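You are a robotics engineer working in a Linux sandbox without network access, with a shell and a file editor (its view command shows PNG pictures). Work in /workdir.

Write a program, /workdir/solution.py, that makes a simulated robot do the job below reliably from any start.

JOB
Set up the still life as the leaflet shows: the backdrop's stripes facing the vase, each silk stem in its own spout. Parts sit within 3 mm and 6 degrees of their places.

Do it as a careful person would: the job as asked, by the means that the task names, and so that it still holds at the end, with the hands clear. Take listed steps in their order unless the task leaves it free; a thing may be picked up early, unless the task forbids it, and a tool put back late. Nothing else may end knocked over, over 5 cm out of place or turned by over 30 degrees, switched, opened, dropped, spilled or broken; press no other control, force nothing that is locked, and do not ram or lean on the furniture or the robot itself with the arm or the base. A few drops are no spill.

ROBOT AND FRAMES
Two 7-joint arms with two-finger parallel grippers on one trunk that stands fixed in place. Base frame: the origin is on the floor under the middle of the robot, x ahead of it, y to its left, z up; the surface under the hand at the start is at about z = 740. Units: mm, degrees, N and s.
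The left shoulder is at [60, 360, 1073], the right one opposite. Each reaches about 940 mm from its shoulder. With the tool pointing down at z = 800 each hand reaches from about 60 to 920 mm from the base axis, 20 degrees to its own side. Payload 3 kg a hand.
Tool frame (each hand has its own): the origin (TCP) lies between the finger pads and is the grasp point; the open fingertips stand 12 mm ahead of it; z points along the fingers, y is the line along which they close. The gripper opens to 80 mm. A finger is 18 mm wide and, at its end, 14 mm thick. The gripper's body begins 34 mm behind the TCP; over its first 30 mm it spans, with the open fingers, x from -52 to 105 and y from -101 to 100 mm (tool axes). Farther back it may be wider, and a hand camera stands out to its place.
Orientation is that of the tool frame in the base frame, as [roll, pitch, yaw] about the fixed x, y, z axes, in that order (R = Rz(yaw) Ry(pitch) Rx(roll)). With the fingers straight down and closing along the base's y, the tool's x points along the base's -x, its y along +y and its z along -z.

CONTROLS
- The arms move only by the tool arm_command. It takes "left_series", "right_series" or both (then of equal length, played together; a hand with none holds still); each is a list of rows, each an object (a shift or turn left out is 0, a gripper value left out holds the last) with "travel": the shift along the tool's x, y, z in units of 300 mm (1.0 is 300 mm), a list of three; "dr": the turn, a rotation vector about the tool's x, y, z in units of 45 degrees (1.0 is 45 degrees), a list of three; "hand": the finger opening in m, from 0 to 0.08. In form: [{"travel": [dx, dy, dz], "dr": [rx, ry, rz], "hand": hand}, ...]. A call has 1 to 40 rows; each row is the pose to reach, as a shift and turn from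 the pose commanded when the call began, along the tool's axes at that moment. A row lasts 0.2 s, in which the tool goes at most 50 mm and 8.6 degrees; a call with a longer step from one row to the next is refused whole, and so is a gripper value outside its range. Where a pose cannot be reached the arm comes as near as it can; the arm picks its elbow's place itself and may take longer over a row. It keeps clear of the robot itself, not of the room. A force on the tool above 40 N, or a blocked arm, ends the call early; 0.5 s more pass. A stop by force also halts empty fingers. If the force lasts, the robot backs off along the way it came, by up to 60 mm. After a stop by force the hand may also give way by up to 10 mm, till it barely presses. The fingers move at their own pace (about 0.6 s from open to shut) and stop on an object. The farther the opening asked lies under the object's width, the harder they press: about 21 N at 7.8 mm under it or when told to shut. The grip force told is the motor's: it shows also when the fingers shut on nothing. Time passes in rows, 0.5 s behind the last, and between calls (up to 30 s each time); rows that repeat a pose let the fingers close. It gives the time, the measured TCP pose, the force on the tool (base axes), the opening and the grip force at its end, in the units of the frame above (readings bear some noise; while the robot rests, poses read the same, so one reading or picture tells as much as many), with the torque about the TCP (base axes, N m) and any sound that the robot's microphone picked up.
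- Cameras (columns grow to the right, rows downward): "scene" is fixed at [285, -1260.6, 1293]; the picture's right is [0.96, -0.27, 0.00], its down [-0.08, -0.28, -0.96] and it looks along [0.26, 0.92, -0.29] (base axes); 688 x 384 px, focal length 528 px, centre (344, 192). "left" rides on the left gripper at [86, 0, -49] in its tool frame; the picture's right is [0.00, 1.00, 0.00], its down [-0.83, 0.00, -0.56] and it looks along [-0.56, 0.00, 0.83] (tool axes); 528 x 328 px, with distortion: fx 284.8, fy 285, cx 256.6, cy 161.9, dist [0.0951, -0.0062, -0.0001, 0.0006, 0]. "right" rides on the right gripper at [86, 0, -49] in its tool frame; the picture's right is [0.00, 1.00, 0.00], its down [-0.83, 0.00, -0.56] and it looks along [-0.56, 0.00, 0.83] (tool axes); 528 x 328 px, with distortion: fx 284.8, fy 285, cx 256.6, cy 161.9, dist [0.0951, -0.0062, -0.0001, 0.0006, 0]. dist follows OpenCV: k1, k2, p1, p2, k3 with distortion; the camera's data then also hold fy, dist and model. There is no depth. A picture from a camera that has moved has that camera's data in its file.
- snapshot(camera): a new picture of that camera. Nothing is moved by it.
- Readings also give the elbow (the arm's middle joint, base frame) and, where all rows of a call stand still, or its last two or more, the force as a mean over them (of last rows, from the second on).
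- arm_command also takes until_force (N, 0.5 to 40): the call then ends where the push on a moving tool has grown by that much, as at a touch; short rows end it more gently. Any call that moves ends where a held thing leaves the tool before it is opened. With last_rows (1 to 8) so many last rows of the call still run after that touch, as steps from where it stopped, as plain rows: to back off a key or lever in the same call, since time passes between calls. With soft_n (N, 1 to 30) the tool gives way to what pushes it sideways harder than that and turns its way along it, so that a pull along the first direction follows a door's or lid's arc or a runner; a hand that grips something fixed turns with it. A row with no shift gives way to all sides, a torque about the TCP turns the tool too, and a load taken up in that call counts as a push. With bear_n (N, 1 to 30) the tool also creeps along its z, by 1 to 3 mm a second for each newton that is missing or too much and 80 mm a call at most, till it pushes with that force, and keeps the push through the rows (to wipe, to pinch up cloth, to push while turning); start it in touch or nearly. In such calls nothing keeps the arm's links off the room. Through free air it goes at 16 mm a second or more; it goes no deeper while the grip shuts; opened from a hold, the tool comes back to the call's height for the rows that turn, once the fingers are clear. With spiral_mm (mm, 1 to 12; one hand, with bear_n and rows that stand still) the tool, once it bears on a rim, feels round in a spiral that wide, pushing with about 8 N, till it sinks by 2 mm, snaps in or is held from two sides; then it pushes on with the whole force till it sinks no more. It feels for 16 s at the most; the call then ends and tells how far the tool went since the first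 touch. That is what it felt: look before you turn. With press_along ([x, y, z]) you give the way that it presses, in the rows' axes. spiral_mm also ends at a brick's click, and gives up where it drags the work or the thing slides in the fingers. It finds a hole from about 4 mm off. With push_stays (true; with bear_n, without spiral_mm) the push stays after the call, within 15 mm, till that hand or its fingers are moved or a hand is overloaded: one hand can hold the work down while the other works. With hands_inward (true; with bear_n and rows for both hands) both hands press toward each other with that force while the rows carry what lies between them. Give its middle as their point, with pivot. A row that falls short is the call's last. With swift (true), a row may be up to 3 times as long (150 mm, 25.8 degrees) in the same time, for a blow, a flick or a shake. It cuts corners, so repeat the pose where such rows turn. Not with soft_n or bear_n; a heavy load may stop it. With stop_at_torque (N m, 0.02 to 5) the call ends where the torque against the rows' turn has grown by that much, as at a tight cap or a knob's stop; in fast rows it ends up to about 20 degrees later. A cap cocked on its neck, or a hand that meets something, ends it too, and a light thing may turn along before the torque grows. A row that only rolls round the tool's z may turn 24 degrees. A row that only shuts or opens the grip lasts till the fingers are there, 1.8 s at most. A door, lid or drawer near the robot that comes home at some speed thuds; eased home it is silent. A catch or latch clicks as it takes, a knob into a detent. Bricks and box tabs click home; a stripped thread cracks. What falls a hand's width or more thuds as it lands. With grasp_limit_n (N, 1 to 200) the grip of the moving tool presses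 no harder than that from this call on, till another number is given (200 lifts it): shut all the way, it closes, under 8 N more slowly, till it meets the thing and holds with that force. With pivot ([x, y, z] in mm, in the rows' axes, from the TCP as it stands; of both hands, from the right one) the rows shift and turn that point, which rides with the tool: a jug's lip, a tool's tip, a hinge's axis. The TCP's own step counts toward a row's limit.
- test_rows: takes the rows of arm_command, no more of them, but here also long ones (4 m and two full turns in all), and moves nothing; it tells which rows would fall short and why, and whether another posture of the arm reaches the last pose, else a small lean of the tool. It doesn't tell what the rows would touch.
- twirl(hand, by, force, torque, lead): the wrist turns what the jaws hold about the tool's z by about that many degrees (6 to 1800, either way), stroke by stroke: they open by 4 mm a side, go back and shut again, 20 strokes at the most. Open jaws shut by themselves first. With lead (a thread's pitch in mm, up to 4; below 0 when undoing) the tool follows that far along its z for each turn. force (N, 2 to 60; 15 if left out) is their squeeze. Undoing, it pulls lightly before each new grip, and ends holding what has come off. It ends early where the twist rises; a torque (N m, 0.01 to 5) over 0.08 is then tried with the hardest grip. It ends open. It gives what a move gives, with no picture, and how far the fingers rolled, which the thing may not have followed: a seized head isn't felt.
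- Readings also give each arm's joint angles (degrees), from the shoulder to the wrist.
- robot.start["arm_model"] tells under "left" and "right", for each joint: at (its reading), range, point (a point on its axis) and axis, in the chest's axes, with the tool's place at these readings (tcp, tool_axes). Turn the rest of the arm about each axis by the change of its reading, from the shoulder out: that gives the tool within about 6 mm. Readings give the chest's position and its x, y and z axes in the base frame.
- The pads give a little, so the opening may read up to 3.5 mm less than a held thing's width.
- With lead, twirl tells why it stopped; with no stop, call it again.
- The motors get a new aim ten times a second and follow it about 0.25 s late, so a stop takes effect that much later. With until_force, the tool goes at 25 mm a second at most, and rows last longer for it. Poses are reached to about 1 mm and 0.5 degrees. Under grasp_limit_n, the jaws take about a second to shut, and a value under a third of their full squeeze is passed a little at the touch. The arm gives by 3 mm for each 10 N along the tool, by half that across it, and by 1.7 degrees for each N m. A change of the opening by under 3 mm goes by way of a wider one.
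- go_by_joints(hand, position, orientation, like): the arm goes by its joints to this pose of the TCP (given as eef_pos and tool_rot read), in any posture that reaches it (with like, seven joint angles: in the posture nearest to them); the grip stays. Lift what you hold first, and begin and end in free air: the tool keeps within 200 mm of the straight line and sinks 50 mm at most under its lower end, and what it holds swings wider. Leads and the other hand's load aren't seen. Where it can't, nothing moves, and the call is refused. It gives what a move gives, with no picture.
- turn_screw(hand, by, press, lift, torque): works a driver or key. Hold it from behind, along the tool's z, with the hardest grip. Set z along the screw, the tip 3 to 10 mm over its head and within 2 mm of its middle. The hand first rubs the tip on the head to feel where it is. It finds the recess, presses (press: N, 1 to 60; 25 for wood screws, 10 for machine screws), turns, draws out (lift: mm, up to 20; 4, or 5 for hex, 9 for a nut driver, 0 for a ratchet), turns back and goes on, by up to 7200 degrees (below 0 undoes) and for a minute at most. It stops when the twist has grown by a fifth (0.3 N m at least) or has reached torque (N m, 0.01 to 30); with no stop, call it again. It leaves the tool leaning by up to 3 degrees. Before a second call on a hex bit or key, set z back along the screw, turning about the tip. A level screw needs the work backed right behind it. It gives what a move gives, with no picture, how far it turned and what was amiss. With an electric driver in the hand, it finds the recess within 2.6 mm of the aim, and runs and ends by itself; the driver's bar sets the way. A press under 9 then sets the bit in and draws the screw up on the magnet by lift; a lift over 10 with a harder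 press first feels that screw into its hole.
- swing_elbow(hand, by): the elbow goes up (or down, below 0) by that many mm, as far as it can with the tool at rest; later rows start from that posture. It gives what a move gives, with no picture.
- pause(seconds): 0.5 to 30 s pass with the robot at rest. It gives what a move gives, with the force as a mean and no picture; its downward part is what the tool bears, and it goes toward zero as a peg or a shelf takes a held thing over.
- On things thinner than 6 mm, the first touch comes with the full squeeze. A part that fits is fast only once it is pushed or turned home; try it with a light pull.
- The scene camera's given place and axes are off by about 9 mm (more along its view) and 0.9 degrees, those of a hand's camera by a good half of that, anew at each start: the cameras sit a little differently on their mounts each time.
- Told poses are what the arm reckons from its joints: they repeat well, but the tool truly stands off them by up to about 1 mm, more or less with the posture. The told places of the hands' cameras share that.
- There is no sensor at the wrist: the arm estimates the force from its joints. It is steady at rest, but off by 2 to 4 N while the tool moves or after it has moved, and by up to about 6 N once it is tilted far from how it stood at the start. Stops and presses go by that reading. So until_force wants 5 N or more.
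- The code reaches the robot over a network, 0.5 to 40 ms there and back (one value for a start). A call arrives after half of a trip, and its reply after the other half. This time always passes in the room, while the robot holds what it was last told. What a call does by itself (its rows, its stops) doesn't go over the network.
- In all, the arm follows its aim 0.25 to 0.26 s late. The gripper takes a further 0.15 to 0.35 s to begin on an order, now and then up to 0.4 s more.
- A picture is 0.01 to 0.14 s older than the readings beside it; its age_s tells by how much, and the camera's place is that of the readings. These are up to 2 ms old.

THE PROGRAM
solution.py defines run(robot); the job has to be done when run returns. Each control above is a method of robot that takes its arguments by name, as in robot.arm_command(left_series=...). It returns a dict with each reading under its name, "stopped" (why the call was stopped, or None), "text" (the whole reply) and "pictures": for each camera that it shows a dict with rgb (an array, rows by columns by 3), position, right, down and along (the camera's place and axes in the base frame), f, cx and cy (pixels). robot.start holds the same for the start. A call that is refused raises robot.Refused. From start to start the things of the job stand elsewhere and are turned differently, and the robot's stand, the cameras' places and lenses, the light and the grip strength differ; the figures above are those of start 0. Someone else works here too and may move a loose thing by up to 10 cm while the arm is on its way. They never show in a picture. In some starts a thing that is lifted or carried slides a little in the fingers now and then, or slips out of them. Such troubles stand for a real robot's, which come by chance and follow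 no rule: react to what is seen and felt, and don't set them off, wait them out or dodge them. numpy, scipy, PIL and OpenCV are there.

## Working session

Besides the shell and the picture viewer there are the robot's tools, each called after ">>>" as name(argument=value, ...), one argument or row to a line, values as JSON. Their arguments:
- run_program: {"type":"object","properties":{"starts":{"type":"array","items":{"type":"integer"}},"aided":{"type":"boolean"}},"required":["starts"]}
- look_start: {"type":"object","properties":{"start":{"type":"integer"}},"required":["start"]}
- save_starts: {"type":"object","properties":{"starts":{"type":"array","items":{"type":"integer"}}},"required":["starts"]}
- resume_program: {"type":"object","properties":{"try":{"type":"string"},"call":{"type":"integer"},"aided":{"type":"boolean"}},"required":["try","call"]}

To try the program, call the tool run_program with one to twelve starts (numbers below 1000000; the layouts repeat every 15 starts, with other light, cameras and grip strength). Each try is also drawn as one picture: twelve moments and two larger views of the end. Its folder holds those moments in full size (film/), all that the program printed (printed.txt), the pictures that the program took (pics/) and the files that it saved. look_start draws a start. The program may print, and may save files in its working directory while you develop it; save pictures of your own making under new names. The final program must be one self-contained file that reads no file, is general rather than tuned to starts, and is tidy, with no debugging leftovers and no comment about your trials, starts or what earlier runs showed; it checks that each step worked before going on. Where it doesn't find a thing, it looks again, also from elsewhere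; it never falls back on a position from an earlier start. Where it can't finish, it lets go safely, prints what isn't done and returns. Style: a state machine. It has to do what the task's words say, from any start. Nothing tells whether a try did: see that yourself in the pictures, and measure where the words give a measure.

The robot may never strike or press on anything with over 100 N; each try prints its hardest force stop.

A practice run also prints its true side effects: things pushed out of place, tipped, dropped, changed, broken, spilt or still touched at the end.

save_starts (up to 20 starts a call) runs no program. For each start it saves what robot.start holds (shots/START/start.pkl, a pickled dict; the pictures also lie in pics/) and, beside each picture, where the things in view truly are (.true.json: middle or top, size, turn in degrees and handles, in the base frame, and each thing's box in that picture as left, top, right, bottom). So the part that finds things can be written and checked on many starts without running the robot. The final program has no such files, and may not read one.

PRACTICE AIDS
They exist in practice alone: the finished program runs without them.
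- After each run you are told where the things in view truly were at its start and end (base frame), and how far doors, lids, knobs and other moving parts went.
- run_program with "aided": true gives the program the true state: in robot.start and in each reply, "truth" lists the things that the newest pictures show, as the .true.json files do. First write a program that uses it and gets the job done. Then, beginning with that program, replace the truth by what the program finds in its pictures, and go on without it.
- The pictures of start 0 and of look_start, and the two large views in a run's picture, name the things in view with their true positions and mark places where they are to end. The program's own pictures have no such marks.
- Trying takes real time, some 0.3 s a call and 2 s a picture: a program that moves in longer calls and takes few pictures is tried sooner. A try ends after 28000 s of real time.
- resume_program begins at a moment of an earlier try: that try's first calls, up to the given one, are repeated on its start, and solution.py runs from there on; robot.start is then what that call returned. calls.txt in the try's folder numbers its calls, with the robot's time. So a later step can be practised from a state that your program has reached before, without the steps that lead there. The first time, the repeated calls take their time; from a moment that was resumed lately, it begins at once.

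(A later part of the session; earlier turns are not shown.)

```bash
cd /workdir/dev; cat src/d_parts.py
```

```text
# ---------------------------------------------------------------- the parts

# The stage's frame: the middle of its top, x toward the slot, y to the left, z up.
STAGE_HEIGHT = 768.0
BOARD_LEVEL, TABLE_LEVEL, RAIL_TOP = -16.0, -28.0, 22.0
STEM_RADIUS, SPOUT_DEPTH = 2.2, 29.0
RING = pose((-22, 0, 0))
SLOT = pose((58, 0, 0))
HOLDER = pose((-50, 335.5, BOARD_LEVEL), turn(Z, 90) @ turn(Y, 2))
RACK_HOLES = np.array([(x, 225, -12) for x in (70, 10, -50, -110, -170)], float)
BOARD = ((-220, -380, -30), (120, 380, BOARD_LEVEL))
PLINTH = ((-75, -140, -20), (75, 140, 0))
ON_TABLE = [BOARD, PLINTH, ((50, -136, 0), (67, 136, RAIL_TOP)), ((-46, -40, 0), (2, 40, 5)),
            ((-200, 200, -20), (100, 250, 24)), ((-188, 326, -20), (88, 346, 8))]
ROOM = [((-262, -502, -100), (450, 1600, TABLE_LEVEL)), ((-390, 503, -100), (450, 1600, TABLE_LEVEL)),
        ((-120, 700, -30), (450, 1600, 70)), ((200, 750, -30), (450, 1600, 260)), ((445, -2000, -800), (900, 2000, 1500))]
LEAFLET_LEAN = pose(R=turn(Y, 36))
ROBOT_BASE = block(np.eye(4), (-400, -560, 0), (240, 560, 745))
HALF_TURN = pose(R=turn(Z, 180))
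ROLLS = [pose(R=turn(Z, roll)) for roll in range(0, 360, 6)]

# The lid's frame: the middle of its plug's underside, y along the row. A spout's: its mouth, z outward.
SPOUTS = {name: pose((0, side * y, z), turn(X, -side * lean)) for name, side, y, z, lean in (
    ("rose", 1, 0, 46.1, 0), ("daisy", 1, 23.5, 44.8, 18), ("poppy", -1, 23.5, 44.8, 18),
    ("sprig", -1, 44.2, 40.8, 36), ("fern", 1, 44.2, 40.8, 36))}


def stage_shape():
    lines = []
    for side, k in itertools.product((1, -1), range(-5, 6)):
        t = np.arange(-20, 20) * 0.17 + 0.08
        p = np.c_[45.8 + 45.5 * t, 9.9 + 44.95 * (k + side * t), 0 * t]
        plain = (abs(p[:, 0] + 14) < 56) & (abs(p[:, 1]) < 135) & (norm((p - RING[:3, 3]) / [36, 54, 1]) > 1)
        lines += [p[i:i + 2] for i in np.nonzero(plain[1:] & plain[:-1])[0]]
    return Shape([corners((-75, -140, BOARD_LEVEL), (75, 140, 0)), corners((50, -135.5, 0), (66.3, 135.5, RAIL_TOP))],
                 "white", [(curve(*lines), "dark", 1, Z),
                           (curve(line((58, -125, 21), (58, 125, 21), 6)), "dark", 4, Z),
                           (curve(loop(apply(RING, oval(24.5, 40.6, 2.6, 48)))), "dark", 6, Z)], step=6)


STAGE = stage_shape()
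LEAFLET = Shape([apply(LEAFLET_LEAN, corners((0, -210, 0), (0.5, 210, 328)))], "white", step=8)


class Grip:
    """A family of holds, each a tool pose in a part's frame with a cost, less those that come too near some blocks.

    The fingers come and go at opening; they are told squeeze, press with force at most, and have to read within width.
    """

    def __init__(self, holds, opening, width, squeeze=0, force=FULL_FORCE, blocks=None, hand=None):
        self.opening, self.width, self.squeeze, self.force = opening, width, squeeze, force
        self.holds, self.costs = (np.array(x, float) for x in zip(*holds))
        if blocks:
            room = Space(blocks).hand_room(self.holds, hand_balls(opening) if hand is None else hand)
            self.holds, self.costs = self.holds[room > 1.5], (self.costs + 2 * np.maximum(0, 6 - room))[room > 1.5]


class Part:
    """A loose part, all in its own frame.

    shape, probes: its looks. boxes: its bulk, as (low, high, rounding). twins: turns that leave it alike.
    grips: the first takes it to its seat; the others serve only to put it aside.
    base, seat: what it belongs on, and where. entry: the poses that lead into the seat, with at most push newtons;
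    it counts as entered within slack of the last. nudges: the shifts to try where it catches on the way.
    easing: the steps by which the fingers let go. tolerance: the distance and angle within which it is left in its seat.
    foot: the points to be watched meanwhile, best from this distance and elevation. rest: how it is laid down.
    has_play: it can be set straight in its seat. sunk_shape: its looks with the lower end in a hole, if they differ.
    """

    twins, rest, peek, push, slack = [np.eye(4), HALF_TURN], pose(1.5 * Z), np.zeros(3), 7, 2.5
    sunk_shape, ends, has_play, is_leaf = None, None, False, False
    hover, tolerance, easing = 25, (2.5, 3.5), (3.2,)
    nudges = [0.9 * way for way in (X, -X, Y, -Y)]

    def __init__(self, height):
        self.middle = height / 2 * Z
        self.balls = np.concatenate([balls(lattice(low, high, max(1.2 * r, 4 if low[:2] == high[:2] else 18)), r)
                                     for low, high, r in self.boxes])

    def blocks(self, T=np.eye(4)):
        return [block(T, *box) for box in self.boxes]

    def balls_at(self, T):
        return np.c_[apply(T, self.balls[:, :3]), self.balls[:, 3]]

    def sharpened(self, T, views, loose):
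        """A pose that fits the whole shape, made more exact by the clearest edges."""
        return T

    def gripped(self, T):
        """The pose that the closing fingers give it."""
        return T

    def believed(self, seen, reckoned):
        """Where it is in the hand, from what the pictures show and what the hold lets one expect."""
        return seen

    def resting(self, T):
        """The pose in which to let go of it, once it is pushed home at T."""
        return T

    def settled(self, T):
        """How it comes to lie when it is let go at T over the board."""
        return T

    def misfit(self, T, seat):
        """How far and by how many degrees it is off a seat."""
        return min((gap(T @ twin, seat) for twin in self.twins), key=lambda off: off[1])


class Backdrop(Part):
    """Its frame: the middle of its lower edge, with the stripes facing -x.

    It enters the slot corner first. The slot has play, so it has to be left balanced on its edge.
    """

    base, seat, twins, rest, peek = "stage", SLOT, [np.eye(4)], None, -45 * X
    boxes, hover, easing, has_play = [((0, -128, 2), (0, 128, 248), 2)], 40, (3.2, 6.5), True
    foot, watching, tolerance = lattice((-4, -125, 30), (-4, 125, 130), 125), (300, 25, 60), (1.8, 2.0)
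    nudges = [by * X for by in (-0.8, 0.8, -1.6, 1.6)] + [1.5 * Y, -1.5 * Y]
    entry = [pose((back, 130 - inward, height), turn(X, -tilt)) @ pose(-130 * Y) for back, inward, height, tilt in (
        (0, 3, 29, 2), (0, 3, 15, 2), (0, -0.7, 15, 2), (0, -0.7, 14, 0), (0, 0, 8, 0), (0, 0, -1.5, 0))]

    def __init__(self):
        self.shape, self.sunk_shape = self.face(0), self.face(RAIL_TOP + 2)
        self.ends = [(lattice((-2, -124, low), (-2, 124, low + 2), 62), "daisy", weight)
                     for low, weight in ((1, 1), (-3, -1), (247, 1), (251, -1))]
        self.probes = [(lattice((-2, -124, 50), (-2, 124, 236), 62), "daisy", 1.6),
                       (lattice((-2, -93, 50), (-2, 93, 236), 62), "daisy", -1)]
        super().__init__(250)
        holds = [(pose((0, y, z), turn(X, -lean) @ axes(-Z, side * Y)), 0.4 * y + 1.5 * (z - 228) + 0.3 * lean)
                 for y, z, lean, side in itertools.product((0, 30, 60, 90), (228, 234), (0, 15, 25, 35), (1, -1))]
        self.grips = [Grip(holds, 44, (1.2, 4.5), blocks=self.blocks(pose(2 * Z)), hand=PALM)]

    @staticmethod
    def face(low):
        """The edges of the card and of its stripes, from this height on."""
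        rim = [(-1.5, -130, low), (-1.5, -130, 250), (-1.5, 130, 250), (-1.5, 130, low)] + [(-1.5, -130, 0)] * (low == 0)
        edges = [line(a, b, 8) for a, b in zip(rim, rim[1:])]
        for y, side in itertools.product((-92.7, -30.9, 30.9, 92.7), (1, -1)):
            edges.append(line((-1.5, y + 10.7 * side, low + 4), (-1.5, y + 10.7 * side, 246), 12)[::side])
        return Shape([], "", [(curve(*edges), "yellow", 0, -X)])

    def gripped(self, T):
        """Where it leans in a slot, they set it upright."""
        return pose(T[:3, 3], axes(Z, T[:3, 0])) if angle(T[:3, 2], Z) < 5 else T

    def believed(self, seen, reckoned):
        """Across the card, the fingers tell as much as the pictures."""
        return seen @ pose(0.6 * apply(inv(seen) @ reckoned, 228 * Z) * X)

    def misfit(self, T, seat):
        """The slot holds its foot, so its lean tells best how far its middle is off."""
        off = inv(seat) @ T
        return max(norm(off[:3, 3] * [0.4, 0.5, 1]), abs(off[0, :3] @ self.middle)), gap(T, seat)[1]


class Vase(Part):
    """Its frame: the middle of its foot, y along its length. The fingers hold it from inside."""

    base, seat, entry, push = "stage", RING, [pose(11 * Z), pose(1.2 * Z)], 6
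    nudges = [1.6 * way for way in (Y, -Y, X, -X)]
    grips = [Grip([(pose(84 * Z, TOOL_DOWN), 0)], 12, (36, 44.2), squeeze=45)]
    foot, watching = lattice((-15, -35, 15), (-15, 35, 70), 35), (260, 25, 80)
    boxes = [((0, -18, 18), (0, 18, 24), 18), ((0, -28, 40), (0, 28, 60), 27.5), ((-12, -35, 78), (12, 35, 78), 10)]

    def __init__(self):
        rings = [oval(b, a, z) for z, a, b in ((0, 36, 18.5), (4, 36, 18.5), (10, 40.2, 20.2), (20, 47.2, 23.5),
                                               (30, 52.5, 26), (42, 55, 27.5), (55, 53.8, 26.8), (68, 50.6, 25),
                                               (78, 45.3, 22.2), (88, 45.1, 22))]
        self.mouth = Shape([], "", [(curve(loop(oval(17.9, 41.1, 88, 96))), "dark", 0, Z)])
        self.shape = Shape([np.r_[a, b] for a, b in zip(rings, rings[1:])], "blue", self.mouth.marks, step=3)
        self.probes = [(np.r_[oval(18, 44, 40, 10), oval(14, 36, 78, 8)], "glaze", 2), (oval(42, 70, 45, 16), "glaze", -1)]
        super().__init__(88)

    def sharpened(self, T, views, loose):
        if angle(T[:3, 2], Z) > 5:
            return T
        upright = pose(apply(T, 88 * Z) - 88 * Z, axes(Z, T[:3, 0]))
        return fit(self.mouth, upright, views, (loose, loose, loose / 3, 0, 0, loose), (4, 3, 2, 2))[0]

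    def believed(self, seen, reckoned):
        """The fingers centre it more exactly than its glossy outline shows."""
        off = seen[:3, 3] - reckoned[:3, 3]
        return seen if norm(off[:2]) > 4 or angle(seen[:3, 2], reckoned[:3, 2]) > 4 else shifted(reckoned, off[2] * Z)


class Lid(Part):
    """It is held by an outer spout, with the hand's body turned away from the backdrop."""

    base, seat, entry, push = "vase", pose(80.5 * Z), [pose(13 * Z), pose(0.7 * Z)], 6
    foot, watching = lattice((-18, -35, -5), (-18, 35, 35), 35), (220, 15, 80)
    boxes = [((-14, -37, 7), (14, 37, 7), 7), ((0, -26, 20), (0, 26, 30), 6.5), ((0, -42, 36), (0, 42, 39), 7)]

    def __init__(self):
        tubes = [apply(S, np.r_[oval(6.6, 6.6, 0, 16), oval(6.6, 6.6, -35, 16)]) for S in SPOUTS.values()]
        bores = [(curve(loop(apply(S, oval(3, 3, -1.6, 10)))), "dark", 0, S[:3, 2]) for S in SPOUTS.values()]
        self.shape = Shape([np.r_[oval(23.4, 46.5, 7.3), oval(23.4, 46.5, 13.4)]] + tubes, "white", bores, step=2.5)
        inside, outside = np.r_[oval(15, 36, 13, 10), [apply(S, -8 * Z) for S in SPOUTS.values()]], oval(42, 66, 8, 16)
        self.probes = [(inside, "china", 1.6), (outside, "china", -1), (inside, "white", 2), (outside, "white", -2)]
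        super().__init__(46)
        others = [block(S, -30 * Z, -6.5 * Z, 6.5) for name, S in SPOUTS.items() if name != "fern"] + self.blocks()[:1]
        spare = [(SPOUTS["fern"] @ self.spout_hold(roll, lean), 15 + 0.2 * abs(lean))
                 for roll in range(-60, 61, 15) for lean in range(-80, 81, 20)]
        spare = Grip(spare, 20, (9, 17), blocks=others)
        middle = [(SPOUTS["rose"] @ self.spout_hold(0, lean), 10 + 0.3 * abs(lean)) for lean in range(-40, 41, 20)]
        self.grips = [Grip(self.both_ways([(SPOUTS["fern"] @ self.spout_hold(-45, 30), 0)]), 21, (9, 17)),
                      Grip(self.both_ways([*zip(spare.holds, spare.costs), *middle]), 20, (9, 17))]

    @staticmethod
    def spout_hold(roll, lean):
        R = turn(Z, roll) @ axes(-Z, Y) @ turn(Y, lean)
        return pose(-R @ (-1.5, 0, 1), R)

    @staticmethod
    def both_ways(holds):
        mirror = np.diag([1.0, -1, 1, 1])
        return [(g @ half, cost) for hold, cost in holds for g in (hold, mirror @ hold @ mirror) for half in Part.twins]


class Stem(Part):
    """A silk stem. Its frame: its tip, z toward its head."""

    base, entry, rest = "lid", [pose((SPOUT_DEPTH + 5) * Z), pose(0.5 * Z)], pose(4 * Z, turn(Y, 81))
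    easing, has_play, slack = (), True, 5
    foot, watching, tolerance = line((SPOUT_DEPTH - 6) * Z, (SPOUT_DEPTH + 40) * Z, 10), (200, 10, 80), (3.5, 5.5)

    def __init__(self, name, bare, length, head, probes, blades=()):
        self.bare, self.length, self.is_leaf = bare, length, bool(blades)
        self.seat = SPOUTS[name] @ pose(-SPOUT_DEPTH * Z)
        self.shape = Rod(0, bare, True, not blades, blades)
        self.boxes = [((0, 0, 2), (0, 0, bare), STEM_RADIUS), *head]
        self.probes = [(line(4 * Z, (bare - 4) * Z, 5), "stalk", 1), (line(-6 * Z, -14 * Z, 4), "stalk", -0.3), *probes]
        self.ends = [(line(Z, 5 * Z, 1), "stalk", 1), (line(-Z, -5 * Z, 1), "stalk", -1)]
        if not blades:
            self.ends += [(bare * Z - 1.2 * points, colour, weight) for points, colour, weight in self.ends]
        super().__init__(length)
        self.sunk_shape = Rod(SPOUT_DEPTH + 2, bare, False, not blades, blades)

    @staticmethod
    def holds(heights, rolls, leans, depths, turns=(0,)):
        """Holds from the side, with the stem so deep between the fingertips. Unturned, the camera is toward its tip."""
        for height, roll, lean, depth, turned in itertools.product(heights, rolls, leans, depths, turns):
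            R = turn(Z, roll) @ axes(X, -Z) @ turn(Y, lean) @ turn(Z, turned)
            yield pose(height * Z - (12 - depth) * R[:, 2], R), 0.35 * (11 - depth) ** 2

    def stalk_grip(self, holds):
        return Grip(holds, 11, (1.8, 6.5), blocks=self.blocks()[1:])


class Flower(Stem):
    """Where its stalk cannot be reached, it is lifted by the head, gently, since a hard squeeze would eject it."""

    twins = ROLLS

    def __init__(self, name, bare, length, head, probes):
        super().__init__(name, bare, length, [((0, 0, bare + 4), (0, 0, bare + 8), 4.5), head], probes)
        low = self.holds((51, 58, 65, 72), (0,), (0, 10, 20), (3, 4.5, 7, 10))
        anywhere = self.holds(range(bare - 5, 12, -6), (0,), range(-36, 37, 12), (3, 5, 9), (0, 180))
        across_head = self.holds([head[0][2]], (0,), range(-36, 37, 12), (7,), range(0, 360, 20))
        along_head = self.holds([head[0][2] + 1], (0, 2, 4), (-8, 0, 8), (-6, -4, -2, 1), (80, 90, 100, 260, 270, 280))
        along_head = [shifted(g, side * Y) for (g, _), side in itertools.product(along_head, (-10, -5, 0, 5, 10))]
        self.grips = [
            self.stalk_grip([(g, cost + 0.3 * (g[2, 3] - 50) + 25 * abs(g[2, 2] + 0.2)) for g, cost in low]),
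            self.stalk_grip([(g, cost + 0.1 * abs(g[2, 3] - 0.6 * bare) + 15 * abs(g[2, 2])) for g, cost in anywhere]),
            Grip([(g, 80 + 40 * abs(g[2, 1])) for g, _ in across_head], 60, (20, 54), force=6, blocks=self.blocks()[:2]),
            Grip([(g, 80 + 40 * abs(g[2, 0]) + 4 * norm(g[:2, 3] * [1, 0.7])) for g in along_head], 52, (3, 42), force=5,
                 blocks=self.blocks())]

    def misfit(self, T, seat):
        return norm(T[:3, 3] - seat[:3, 3]), angle(T[:3, 2], seat[:3, 2])


def leaflet(foot, across, tip, width):
    """A lens from a height on the stem to a point beside it."""
    foot, tip = foot * Z, across * Y + tip * Z
    side = unit(np.cross(X, tip - foot))
    profile = ((0, 0), (0.12, 0.3), (0.3, 0.8), (0.5, 1), (0.75, 0.72), (1, 0))
    return np.array([foot + t * (tip - foot) + w * width * way for t, w in profile for way in (side, -side, 0.22 * X, -0.22 * X)])


class Leaf(Stem):
    """Its leaflets spread along y, in pairs and with one at the top."""

    def __init__(self, name, bare, pairs, top, boxes, inside):
        blades = [leaflet(foot, side * across, tip, width) for foot, across, tip, width in pairs for side in (1, -1)]
        blades += [leaflet(*top), np.r_[oval(STEM_RADIUS, STEM_RADIUS, bare - 1, 8), oval(STEM_RADIUS, STEM_RADIUS, top[0], 8)]]
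        length = top[2]
        outside = [(13, bare - 20), (13, bare - 10), (12, length + 6), (30, bare + 30)]
        inside, outside = (np.array([(0, side * y, z) for y, z in points for side in (1, -1)]) for points in (inside, outside))
        super().__init__(name, bare, length, [((0, -y, low), (0, y, high), 2.5) for y, low, high in boxes],
                         [(inside, name, 1), (outside, name, -0.7)], blades)
        rolls = [side * roll for side in (1, -1) for roll in range(35, 71, 5)]
        standing = self.holds((55, 60, 64), rolls, (10, 17, 24), (9,), (180,))
        lying = self.holds((54, 60, 66), range(-30, 31, 15), (0, 12, 24), (2, 3, 5, 9))
        self.grips = [self.stalk_grip([*standing, *lying]),
                      self.stalk_grip(self.holds(range(20, 70, 12), range(-75, 90, 15), (-24, 0, 24), (2, 4, 9), (0, 180)))]

    def sharpened(self, T, views, loose):
        T = fit(Rod(0, self.bare, tip=True), T, views, (1, 1, 1.5, 1, 1, 0), (3, 2, 2))[0]
        lies_flat = abs(T[2, 0]) > 0.96
        return pose(T[:3, 3], axes(T[:3, 2], np.sign(T[2, 0]) * Z)) if lies_flat else T

    def believed(self, seen, reckoned):
        """The fingers keep its roll better than the pictures show it."""
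        return pose(seen[:3, 3], axes(seen[:3, 2], reckoned[:3, 0]))

    def settled(self, T):
        return pose(T[:3, 3] - 1.8 * Z, axes(T[:3, 2] * [1, 1, 0], Z)) if abs(T[2, 2]) < 0.3 else T

    def resting(self, T):
        """Sagging as far as the spout lets it, so that it does not roll along a finger."""
        pivot = apply(T, SPOUT_DEPTH / 2 * Z)
        return pose(pivot, turn(unit(np.cross(Z, T[:3, 2])), 3)) @ pose(-pivot) @ T


def bloom(name, bare):
    points = np.r_[line((bare + 12) * Z, (bare + 30) * Z, 5), oval(11, 11, bare + 24, 6)]
    return Flower(name, bare, bare + 35, ((-5.5, -5.5, bare + 22), (5.5, 5.5, bare + 22), 14), [(points, name, 1)])


# In the leaflet's order.
PARTS = {
    "backdrop": Backdrop(),
    "vase": Vase(),
    "lid": Lid(),
    "rose": bloom("rose", 100),
    "daisy": Flower("daisy", 130, 148, ((-14, -14, 143), (14, 14, 143), 6.5),
                    [(line(133 * Z, 141 * Z, 2), "daisy", 1), (line(136 * Z, 150 * Z, 4), "stalk", -0.3)]),
    "poppy": bloom("poppy", 120),
    "sprig": Leaf("sprig", 80, [(foot, 21.5, foot + 24.4, 8.3) for foot in (79.5, 102.2, 124.9)], (123.6, 0, 155.2, 8),
                  [(21, 83, 152)], [(12, 92), (12, 115), (12, 138), (3, 145)]),
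    "fern": Leaf("fern", 82, [(81.6 + 58.8 * t, 24.7 - 25.3 * t + 7.7 * t * t, 94.5 + 55 * t, 3.3) for t in np.linspace(0, 1, 9)],
                 (140.8, 0, 158, 3.1), [(20, 86, 108), (12, 108, 132), (5, 132, 155)],
                 [(7, 87), (13, 90), (9, 102), (7, 118), (3, 138)]),
}
STEMS = list(SPOUTS)
```

```bash
cd /workdir/dev; cat src/e_find.py src/f_bench.py
```

```text
# ---------------------------------------------------------------- finding things in pictures

def rim(low, high, step):
    """Points round a level rectangle."""
    points = lattice(low, high, step)
    return points[np.isclose(points[:, :2], low[:2]).any(1) | np.isclose(points[:, :2], high[:2]).any(1)]


def find_stage(view):
    probes = [(rim((-66, -130, 0), (40, 130, 0), 35), "white", 1),
              (rim((-100, -165, BOARD_LEVEL), (108, 165, BOARD_LEVEL), 40), "white", -0.7),
              (apply(RING, oval(24.5, 40.6, 2.6, 16)), "white", -0.3)]
    poses = spread_out(pose((0, 0, STAGE_HEIGHT)), (480, -300, 0), (900, 300, 0), 8, (-10, 0, 10))
    for guess in peaks(poses, evidence([view], poses, probes), 4, 30):
        T, share = fit(STAGE, guess, [view], (15, 15, 6, 0.5, 0.5, 6), (12, 8, 5, 3, 2, 2))
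        if share > 0.45:
            return pose((*T[:2, 3], STAGE_HEIGHT), axes(Z, T[:3, 0]))
    return None


def find_leaflet(views, stage):
    inside = np.r_[line((0, -200, 5), (0, 200, 5), 25), line((0, 204, 5), (0, 204, 120), 25)]
    probes = [(apply(LEAFLET_LEAN, inside), "white", 1),
              (np.r_[line((-9, -200, 0), (-9, 200, 0), 25), line((-4, 222, 0), (40, 222, 0), 9)], "white", -1)]
    poses = spread_out(stage, (130, -310, TABLE_LEVEL), (260, -200, TABLE_LEVEL), 5, range(-10, 11, 2))
    guess = poses[np.argmax(evidence(views, poses, probes))]
    T, share = fit(LEAFLET, guess, views, (6, 10, 0, 0, 0, 2), (6, 4, 3, 2))
    return T if share > 0.2 else None


def views_of(views, T, part, count=5):
    """The nearest few views that show a part."""
    points = apply(T, part.balls[:, :3])
    shown = [(view.shows(view.project(points), view.depth(points)).mean(), view) for view in views]
    shown = [(norm(view.eye - points.mean(0)) / share, k, view) for k, (share, view) in enumerate(shown) if share > 0.3]
    return [view for *_, view in sorted(shown)[:count]]


def refit(part, T, views, loose=3.0, shape=None, wobble=0.7):
    """A part's pose as the views show it, if it is about at T; else None."""
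    spread = [loose] * 5 + [0 if isinstance(part, Flower) else 2 * loose]
    wobble *= len(views) > 1
    T, share = fit(shape or part.shape, T, views, spread, (12, 8, 5, 3, 2, 2), wobble)
    if part.ends and shape is None:
        shifts = np.arange(-1.0, 1.01, 1 / 32) * part.middle[2] / 3
        shift = shifts[np.argmax(evidence(views, [T @ pose(s * Z) for s in shifts], part.ends) - 0.12 * abs(shifts / shifts[0]))]
        other = fit(part.shape, T @ pose(shift * Z), views, spread, (5, 3, 2, 2), wobble)
        T, share = other if abs(shift) < 4 or other[1] > share - 0.08 else (T, share)
    if share < 0.35 or not (shape or part.shape).is_filled(T, views):
        return None
    return T if shape else part.sharpened(T, views, loose)


def find_backdrop(views, stage):
    """In the holder or the slot, either way round."""
    part = PARTS["backdrop"]
    poses = np.array([stage @ place @ pose(y * Y) @ half for place in (HOLDER, SLOT)
                      for y in range(-100, 101, 4) for half in Part.twins])
    facing = [[view for view in views if unit(view.eye - apply(T, part.middle)) @ T[:3, 0] < -0.25] for T in poses]
    scores = [evidence(near, [T], part.probes)[0] for T, near in zip(poses, facing)]
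    best = np.argmax(scores)
    near = views_of(facing[best], poses[best], part)
    return refit(part, poses[best], near, 4, part.sunk_shape) if scores[best] > 0.5 and near else None


def standing(stage, low, high, step, yaws):
    """Upright poses all over a rectangle, each on the table, the board or the stage."""
    poses = spread_out(np.eye(4), (*low, TABLE_LEVEL), (*high, TABLE_LEVEL), step, yaws)
    for low, high in (BOARD, PLINTH):
        poses[((poses[:, :2, 3] > low[:2]) & (poses[:, :2, 3] < high[:2])).all(1), 2, 3] = high[2]
    return stage @ poses


def find_solid(name, views, stage, room, seat):
    """The vase or the lid: first the likely places, then the best fit among its turns at each."""
    part, best = PARTS[name], (0.42, None)
    poses = standing(stage, (-270, -480), (340, 480), 12, (0, 60, 120))
    poses = np.array([*poses[room.distance(poses[:, :3, 3] + 30 * Z) > 15], *([] if seat is None else [seat])])
    tilts = [(0, 0, 0)] + [(0, 28, 0), (0, -28, 0), (16, 0, 0), (-16, 0, 0)] * (name == "lid")
    turns = [turn(Z, yaw) @ from_rotvec(tilt) for yaw in range(0, 180, 15) for tilt in tilts]
    for place in peaks(poses, evidence(views, poses, part.probes), 5, 60):
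        near = views_of(views, place, part)
        poses = np.array([pose(place[:3, 3] + part.middle + by - R @ part.middle, R)
                          for R in turns for by in lattice((-10, -10, -6), (10, 10, 6), 7)])
        scores = evidence(near, poses, part.probes).reshape(len(turns), -1)
        for k in np.argsort(-scores.max(1))[:4] if len(near) > 1 and best[0] < 0.6 else ():
            guess = poses[k * scores.shape[1] + np.argmax(scores[k])]
            T, share = fit(part.shape, guess, [copy.copy(view) for view in near], (10, 10, 10, 12, 12, 12),
                           (10, 8, 6, 4, 3, 2, 2), wobble=0.7)
            if share > best[0] and evidence(near, [T], part.probes)[0] > 0.6:
                best = share, T
    return best[1]


def strokes(view, known):
    """Straight green strokes that no known stem explains, each as the normal of its plane of sight and its end rays."""
    mask = (view.channel("green") > 0.018) & (view.open_to > 30)
    for name in set(known) & set(STEMS):
        for low, high, rounding in PARTS[name].boxes:
            mask &= ~view.hull(apply(known[name], corners(np.subtract(low, rounding), np.add(high, rounding))), 3)
    count, labels = cv2.connectedComponents(cv2.dilate(mask.astype(np.uint8), None, iterations=2))
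    pixels, labels, found = np.argwhere(mask)[:, ::-1], labels[mask], []
    random = np.random.default_rng(0)
    for label in np.nonzero(np.bincount(labels, minlength=count) > 20)[0]:
        rays = view.rays(pixels[labels == label])
        for _ in range(3):
            if len(rays) < 20:
                break
            normals = unit(np.cross(*rays[random.integers(len(rays), size=(2, 60))]))
            off = abs(rays @ normals.T) * view.f[0]
            near = off[:, np.argmax((off < 2).sum(0) * (norm(normals) > 0.5))] < 5
            for _ in range(2):
                normal, way, _ = np.linalg.eigh(rays[near].T @ rays[near])[1].T
                near = abs(rays @ normal) * view.f[0] < 4
            run = rays[near] @ way
            if len(run) > 12 and np.ptp(run) * view.f[0] > 14:
                found.append((view, normal, rays[near][[np.argmin(run), np.argmax(run)]]))
            rays = rays[abs(rays @ normal) * view.f[0] > 6]
    return found


def over_table(stage, point):
    x, y, z = apply(inv(stage), point)
    return -300 < x < 420 and -520 < y < 620 and -40 < z < 280


def green_lines(views, stage, known):
    """Lines in space along which the views agree on green: poses at their middles, z along them."""
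    poses = []
    for (one, n1, rays1), (two, n2, rays2) in itertools.combinations([s for v in views for s in strokes(v, known)], 2):
        if one is two or norm(np.cross(n1, n2)) < 0.12:
            continue
        way = unit(np.cross(n1, n2))
        ends = np.array([a.eye + rays * ((b.eye - a.eye) @ n / (rays @ n + 1e-9))[:, None]
                         for a, rays, b, n in ((one, rays1, two, n2), (two, rays2, one, n1))])
        run = np.sort(ends @ way, axis=1)
        low, high = run[:, 0].max(), run[:, 1].min()
        middle = ends[0, 0] + way * ((low + high) / 2 - ends[0, 0] @ way)
        if high - low > 20 and np.ptp(run) < 200 and over_table(stage, middle):
            poses.append(pose(middle, axes(way, -Z if abs(way[2]) < 0.95 else X)))
    if not poses:
        return []
    scores = evidence(views, poses, [(line(-25 * Z, 25 * Z, 5), "stalk", 1)])
    lines = []
    for k in np.argsort(-scores)[:200]:
        ends = apply(poses[k], [-20 * Z, 20 * Z])
        if scores[k] > 0.4 and all(norm(apply(inv(T), ends)[:, :2]).max() > 5 for T in lines):
            lines.append(poses[k])
    return lines[:24]


def find_stems(names, views, stage, known, seats):
    """Tries each stem in the rack's holes, in its seat and along the green lines, to see where it fits best."""
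    lines, offers, found = green_lines(views, stage, known), [], {}
    for name in names:
        part = PARTS[name]
        rolls = range(0, 180, 30) if part.is_leaf else (0,)
        holes = [stage @ pose(hole) for hole in RACK_HOLES] + [seats[name]] * (seats[name] is not None)
        groups = [(0.3, [T @ pose(R=from_rotvec(tilt) @ turn(Z, roll)) for roll in rolls
                         for tilt in lattice((-2.5, -2.5, 0), (2.5, 2.5, 0), 2.5)]) for T in holes]
        groups += [(0, [T @ pose(R=turn(X, flip) @ turn(Z, roll)) @ pose(-s * Z) for flip in (0, 180) for roll in rolls
                        for s in np.arange(8, part.length if part.is_leaf else part.bare, 3)]) for T in lines]
        for bonus, poses in groups:
            scores = evidence(views_of(views, poses[len(poses) // 4], part, 8), poses, part.probes)
            offers.append((scores.max() + bonus, name, poses[np.argmax(scores)], part.sunk_shape if bonus else None))
    for score, name, T, shape in sorted(offers, key=lambda offer: -offer[0]):
        middle = apply(T, PARTS[name].bare / 2 * Z)
        taken = any(norm(apply(inv(K), middle) * [1, 1, 0]) < 3 and norm(apply(K, 70 * Z) - middle) < 80
                    for other, K in {**known, **found}.items() if other in STEMS)
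        near = [copy.copy(view) for view in views_of(views, T, PARTS[name])]
        if score > 1.1 and name not in found and not taken and len(near) > 1:
            T = refit(PARTS[name], T, near, 3, shape)
            if T is not None:
                found[name] = T
    return found


def green_spots(views, stage, known):
    """Places at which some picture shows a stroke that is still unexplained, the longest first."""
    spots = []
    for view, _, rays in sorted((s for v in views for s in strokes(v, known)), key=lambda s: s[2][0] @ s[2][1]):
        ray = rays.mean(0)
        spot = view.eye + ray * (STAGE_HEIGHT - view.eye[2]) / min(ray[2], -1e-3)
        if over_table(stage, spot) and all(norm(spot - other) > 90 for other in spots):
            spots.append(spot)
    return spots[:3]


# ---------------------------------------------------------------- the bench and the ways of looking at it

def sight_line(azimuth, elevation):
    return turn(Z, azimuth) @ turn(Y, elevation) @ X


def eye_pose(target, distance, azimuth, elevation, roll=0):
    """The tool pose from which the hand's camera looks at a point."""
    sight = sight_line(azimuth, elevation)
    return pose(target - distance * sight, axes(sight, turn(Z, azimuth) @ Y) @ turn(Z, roll)) @ inv(CAMERA)


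class Bench:
    """What is known of the table and the things on it."""

    # Where to look from for an overall view: hand, point in the stage's frame, azimuth, elevation.
    ROUND = [("left", (70, 340, 0), -30, 85), ("left", (-60, 400, 0), -60, 68), ("left", (-70, 290, 0), 10, 55),
             ("left", (-160, 130, 0), -15, 66), ("left", (140, 170, 0), -15, 75), ("right", (150, 20, 0), 25, 72),
             ("right", (60, -260, 0), 30, 70), ("right", (-120, -280, 0), 10, 62), ("right", (-130, -20, 0), 0, 62)]

    def __init__(self, robot):
        self.readings = {k: v for k, v in robot.start.items() if k != "pictures"}
        self.arms = {name: Arm(robot, name, self.readings) for name in HANDS}
        self.stage = self.leaflet = None
        self.places = {}
        self.leeway = dict.fromkeys(PARTS, 1.0)
        self.searching = True
        self.eyes, self.shunned = [], []
        self.random = np.random.default_rng(1)

    def other(self, arm):
        return self.arms[HANDS[1 - HANDS.index(arm.name)]]

    def nearest_arm(self, point):
        return self.arms["left" if point[1] > 0 else "right"]

    def base_of(self, name):
        """The pose of what a part belongs on: level, at its due height and turned the way of the stage."""
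        base = PARTS[name].base
        if base == "stage":
            return self.stage
        T, seat = self.places[base], self.seat_of(base)
        return pose((*T[:2, 3], seat[2, 3]), axes(Z, T[:3, 0] * np.sign(T[:3, 0] @ seat[:3, 0])))

    def seat_of(self, name):
        """Where a part belongs, or None while what is to bear it is not in place."""
        if PARTS[name].base == "stage" or self.is_seated(PARTS[name].base):
            return self.base_of(name) @ PARTS[name].seat
        return None

    def is_seated(self, name):
        return (self.misfit(name) < self.leeway[name] * np.array(PARTS[name].tolerance)).all()

    def misfit(self, name):
        seat = self.seat_of(name)
        return np.full(2, np.inf) if seat is None or name not in self.places else PARTS[name].misfit(self.places[name], seat)

    def is_sunk(self, name):
        """Whether its lower end sticks in a hole or a slot."""
        T = self.places[name]
        return T[2, 2] > 0.6 and self.space(without=name).distance(apply(T, line(2 * Z, 26 * Z, 4))).min() < -1.5

    def shape_of(self, name):
        """The looks of a part with its lower end hidden, if it is."""
        return PARTS[name].sunk_shape if self.is_sunk(name) else None

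    def furniture(self):
        if self.stage is None:
            return [ROBOT_BASE, block(np.eye(4), (300, -2000, 0), (2000, 2000, 1015)),
                    block(np.eye(4), (1000, -2000, 0), (2000, 2000, 2500))]
        leaflet = self.stage @ pose((135, -255, TABLE_LEVEL)) if self.leaflet is None else self.leaflet
        half = 260 if self.leaflet is None else 214
        return [ROBOT_BASE, block(leaflet @ LEAFLET_LEAN, (-3, -half, 0), (200, half, 332)),
                *(block(self.stage, *box) for box in ROOM + ON_TABLE)]

    def space(self, arm=None, without=None):
        """The room, the parts at their places and, for one arm, the other arm."""
        blocks = self.furniture()
        if self.stage is not None and self.searching:
            blocks.append(block(self.stage, (-300, -500, 0), (400, 500, 145)))
            if "backdrop" not in self.places:
                blocks.append(block(self.stage @ HOLDER, (-15, -230, 0), (15, 230, 252)))
        for name, T in self.places.items():
            if name != without:
                blocks += PARTS[name].blocks(T)
        return Space(blocks, NOTHING if arm is None else self.other(arm).body())

    def look(self, arm):
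        blocks = []
        if self.stage is not None:
            blocks = [block(self.stage, *box) for box in ON_TABLE]
            if "backdrop" in self.places:
                blocks.append(block(self.places["backdrop"], (-1.5, -130, 0), (1.5, 130, 250)))
        other = self.other(arm)
        return arm.look(blocks, other.body(hand=hand_balls(other.opening)))

    def clear_of_stems(self, views, name):
        """The views without what the stems cover, but for this one."""
        spheres = [PARTS[other].balls_at(T) for other, T in self.places.items() if other in STEMS and other != name]
        return [view.behind(np.concatenate([NOTHING, *spheres])) for view in views]

    def go(self, arm, poses, costs, space=None):
        """Goes to the handiest of some tool poses, if there is one that it can get to."""
        space = self.space(arm) if space is None else space
        poses = np.array(poses)
        room = space.hand_room(poses, arm.hand)
        costs = np.array(costs, float) + 0.5 * np.maximum(0, 50 - room)
        guess = costs + [0.02 * d + 0.15 * a for d, a in (gap(arm.T, T) for T in poses)]
        found = []
        for k in np.argsort(guess):
            if not np.isfinite(costs[k]) or len(found) >= 6 and guess[k] > min(found)[0] - 15 or len(found) >= 14:
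                break
            way = arm.posture([poses[k]], space, margin=20) if room[k] > 25 else None
            if way:
                found.append((way[1] + costs[k], k, way[0][0]))
        for _, k, q in sorted(found)[:5]:
            route = arm.route(q, space)
            if route:
                with contextlib.suppress(Barred):
                    arm.travel(route, poses[k])
                    return True
        return False

    def park(self, arm):
        side = 1 if arm.name == "left" else -1
        rest = [pose((x, side * y, z), TOOL_DOWN) for x, y, z in ((340, 560, 1170), (380, 620, 1220), (300, 500, 1250))]
        if min(gap(arm.T, T)[0] for T in rest) > 20 and not self.go(arm, rest, (0, 20, 20)):
            raise Trouble(f"the {arm.name} arm cannot get out of the way")

    def glance(self, arm, target, distance, azimuth, elevation):
        """A picture from about this direction, in a list that is empty if there is no way to take it."""
        self.park(self.other(arm))
        changes = list(itertools.product((0, 60), (0, -20, 20), (0, 10, -15), (0, -35, 35)))
        poses = [eye_pose(target, distance + d, azimuth + a, elevation + e, r) for d, a, e, r in changes]
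        return [self.look(arm)] if self.go(arm, poses, np.abs(changes) @ [0.3, 1, 1.5, 0.5]) else []

    def pictures(self, arm, targets, ways, costs, count, along=None, space=None, landmarks=None):
        """Pictures of some points from the best of some ways of looking, from directions that differ well.

        along: the direction of a stem, round which the directions are to differ.
        landmarks: further points that should be in the pictures, clear of the fingers.
        """
        target, other, views = np.mean(targets, axis=0), self.other(arm), []
        poses = np.array([eye_pose(target, *way) for way in ways])
        eyes, sights = (poses @ CAMERA)[:, :3, 3], (poses @ CAMERA)[:, :3, 2]
        hidden = Space(self.space().blocks, other.body(hand=hand_balls(other.opening))).hidden(eyes, targets)
        costs = np.where(hidden < 0.6, costs + 150 * hidden, np.inf)
        costs += 60 * sum(norm(eyes - eye) < 70 for eye in self.shunned)
        if along is not None:
            costs += 120 * (sights @ along) ** 2
        if landmarks is not None:
            x, y, z = np.moveaxis((landmarks - eyes[:, None]) @ (poses @ CAMERA)[:, :3, :3], -1, 0)
            costs += 60 * np.mean((abs(y) > 0.54 * z) | (y > 0.28 * z) & (abs(x) < 0.4 * z), axis=1)
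        while len(views) < count and self.go(arm, poses, costs, space):
            views.append(self.look(arm))
            self.eyes.append(views[-1].eye)
            last = views[-1].T[:3, 2]
            apart = angle(sights, last) if along is None else angle(np.cross(sights, along), np.cross(last, along))
            apart = np.minimum(apart, 180 - apart)
            costs = np.where(apart > 15, costs + 4 * np.maximum(0, 45 - apart), np.inf)
        return views

    def look_round(self, arm, targets, distance, count=2, along=None, facing=None):
        """Pictures from above and from the sides, with the other arm out of the way. facing: the side to be seen."""
        self.park(self.other(arm))
        ways = np.array(list(itertools.product((0, 70, 140), range(-125, 126, 25), (20, 40, 60, 75, 88), (0, -50, 50))))
        costs = abs(ways - [0, 0, 50, 0]) @ [0.3, 0, 0.4, 0.1]
        if facing is not None:
            costs += 300 * np.maximum(0, 0.6 + np.array([sight_line(a, e) for _, a, e, _ in ways]) @ facing)
        return self.pictures(arm, targets, ways + [distance, 0, 0, 0], costs, count, along)

    def watch(self, arm, targets, distance, elevation, widest, **options):
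        """Pictures of the stage from the front and from this arm's side."""
        side = 1 if arm.name == "right" else -1
        ways = np.array(list(itertools.product((0, 45, 100), range(-20, widest + 1, 10), (0, 12, 28), range(-135, 181, 45))))
        costs = abs(ways - [0, 45, 0, 0]) @ [0.35, 0.15, 0.7, 0]
        return self.pictures(arm, targets, (ways + [distance, 0, elevation, 0]) * [1, side, 1, 1], costs, 2, **options)

    def watch_seat(self, arm, name, seat, space=None):
        part, options = PARTS[name], {}
        if name in STEMS:
            options = {"along": seat[:3, 2], "landmarks": apply(self.base_of(name), lattice((0, -45, 8), (0, 45, 42), 34))}
        return self.watch(arm, apply(seat, part.foot), *part.watching, space=space, **options)

    def inspect(self, name, arm):
        """Measures a part anew from close by; returns the views, or none if it was not there."""
        part, T = PARTS[name], self.places[name]
        if name in STEMS:
            targets = apply(T, line(6 * Z, part.bare * Z, 12))
            targets = targets[Space(self.space(without=name).blocks).distance(targets) > 0.5]
            views = self.look_round(arm, targets, 190, along=T[:3, 2])
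        elif name == "backdrop":
            views = self.look_round(arm, apply(T, lattice((-4, -90, 130), (-4, 90, 240), 90)), 280, facing=-T[:3, 0])
        else:
            views = self.look_round(arm, apply(T, oval(20, 42, 1.9 * part.middle[2], 6)), 190)
        views = self.clear_of_stems(views, name)
        T = refit(part, T, views, 3, self.shape_of(name)) if len(views) > 1 else None
        if T is None:
            return []
        self.places[name] = T
        return views

    def find_stage(self):
        for name, y, azimuth in (("right", -50, 15), ("left", 50, -15), ("right", -200, 0), ("left", 250, 0)):
            for view in self.glance(self.arms[name], np.array([680, y, STAGE_HEIGHT]), 480, azimuth, 62):
                self.stage = find_stage(view)
            if self.stage is not None:
                return
        raise Trouble("the stage is not to be seen")

    def calibrate(self, arm):
        """Finds how the camera sits on this hand, and the stage's place, from views all round the stage."""
        side, views = 1 if arm.name == "right" else -1, []
        for azimuth, elevation in ((0, 56), (65, 48), (90, 86), (-45, 52), (-80, 88)):
            views += self.glance(arm, self.stage[:3, 3], 310, side * azimuth, elevation)
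        top = apply(self.stage, lattice((-65, -125, 0), (40, 125, 0), 12))
        white = np.concatenate([colours[seen] for colours, seen in (view.sample(view.raw, top) for view in views)])
        white = np.median(white / white.mean(1, keepdims=True).clip(1), axis=0)
        for view in views:
            view.white, view.channels = white.astype(np.float32), {}
        self.stage, share, mount = fit(STAGE, self.stage, views, (10, 10, 0.15, 0.02, 0.02, 2), (12, 8, 5, 3, 2, 2, 2),
                                       wobble=0.25, mount=(5, 5, 5, 0.6, 0.6, 0.6))
        if share < 0.45 or len(views) < 3:
            raise Trouble(f"the {arm.name} camera does not make out the stage")
        arm.mount, arm.white = arm.mount @ mount, white
        return views

    def overview(self, scatter):
        """Pictures of the whole table, from places that are scattered by so much."""
        views = []
        for name, point, azimuth, elevation in self.ROUND:
            x, y, a, e = self.random.uniform(-scatter, scatter, 4)
            target = apply(self.stage, np.add(point, (2 * x, 2 * y, 0)))
            views += self.glance(self.arms[name], target, 400, azimuth + a, min(elevation + e / 2, 88))
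        return views

    def identify(self, names, views):
        """Enters the places of those of these parts that the views show."""
        if self.leaflet is None:
            self.leaflet = find_leaflet(views, self.stage)
        for name in names:
            if name == "backdrop":
                T = find_backdrop(views, self.stage)
                for view in views * (T is not None):
                    view.cover([block(T, (-1.5, -130, 0), (1.5, 130, 250))])
            elif name not in STEMS:
                T = find_solid(name, views, self.stage, Space(self.furniture()), self.seat_of(name))
            if name not in STEMS and T is not None:
                self.places[name] = T
        for _ in range(2):
            stems = [name for name in names if name in STEMS and name not in self.places]
            if stems:
                seats = {name: self.seat_of(name) for name in stems}
                self.places.update(find_stems(stems, views, self.stage, self.places, seats))
```

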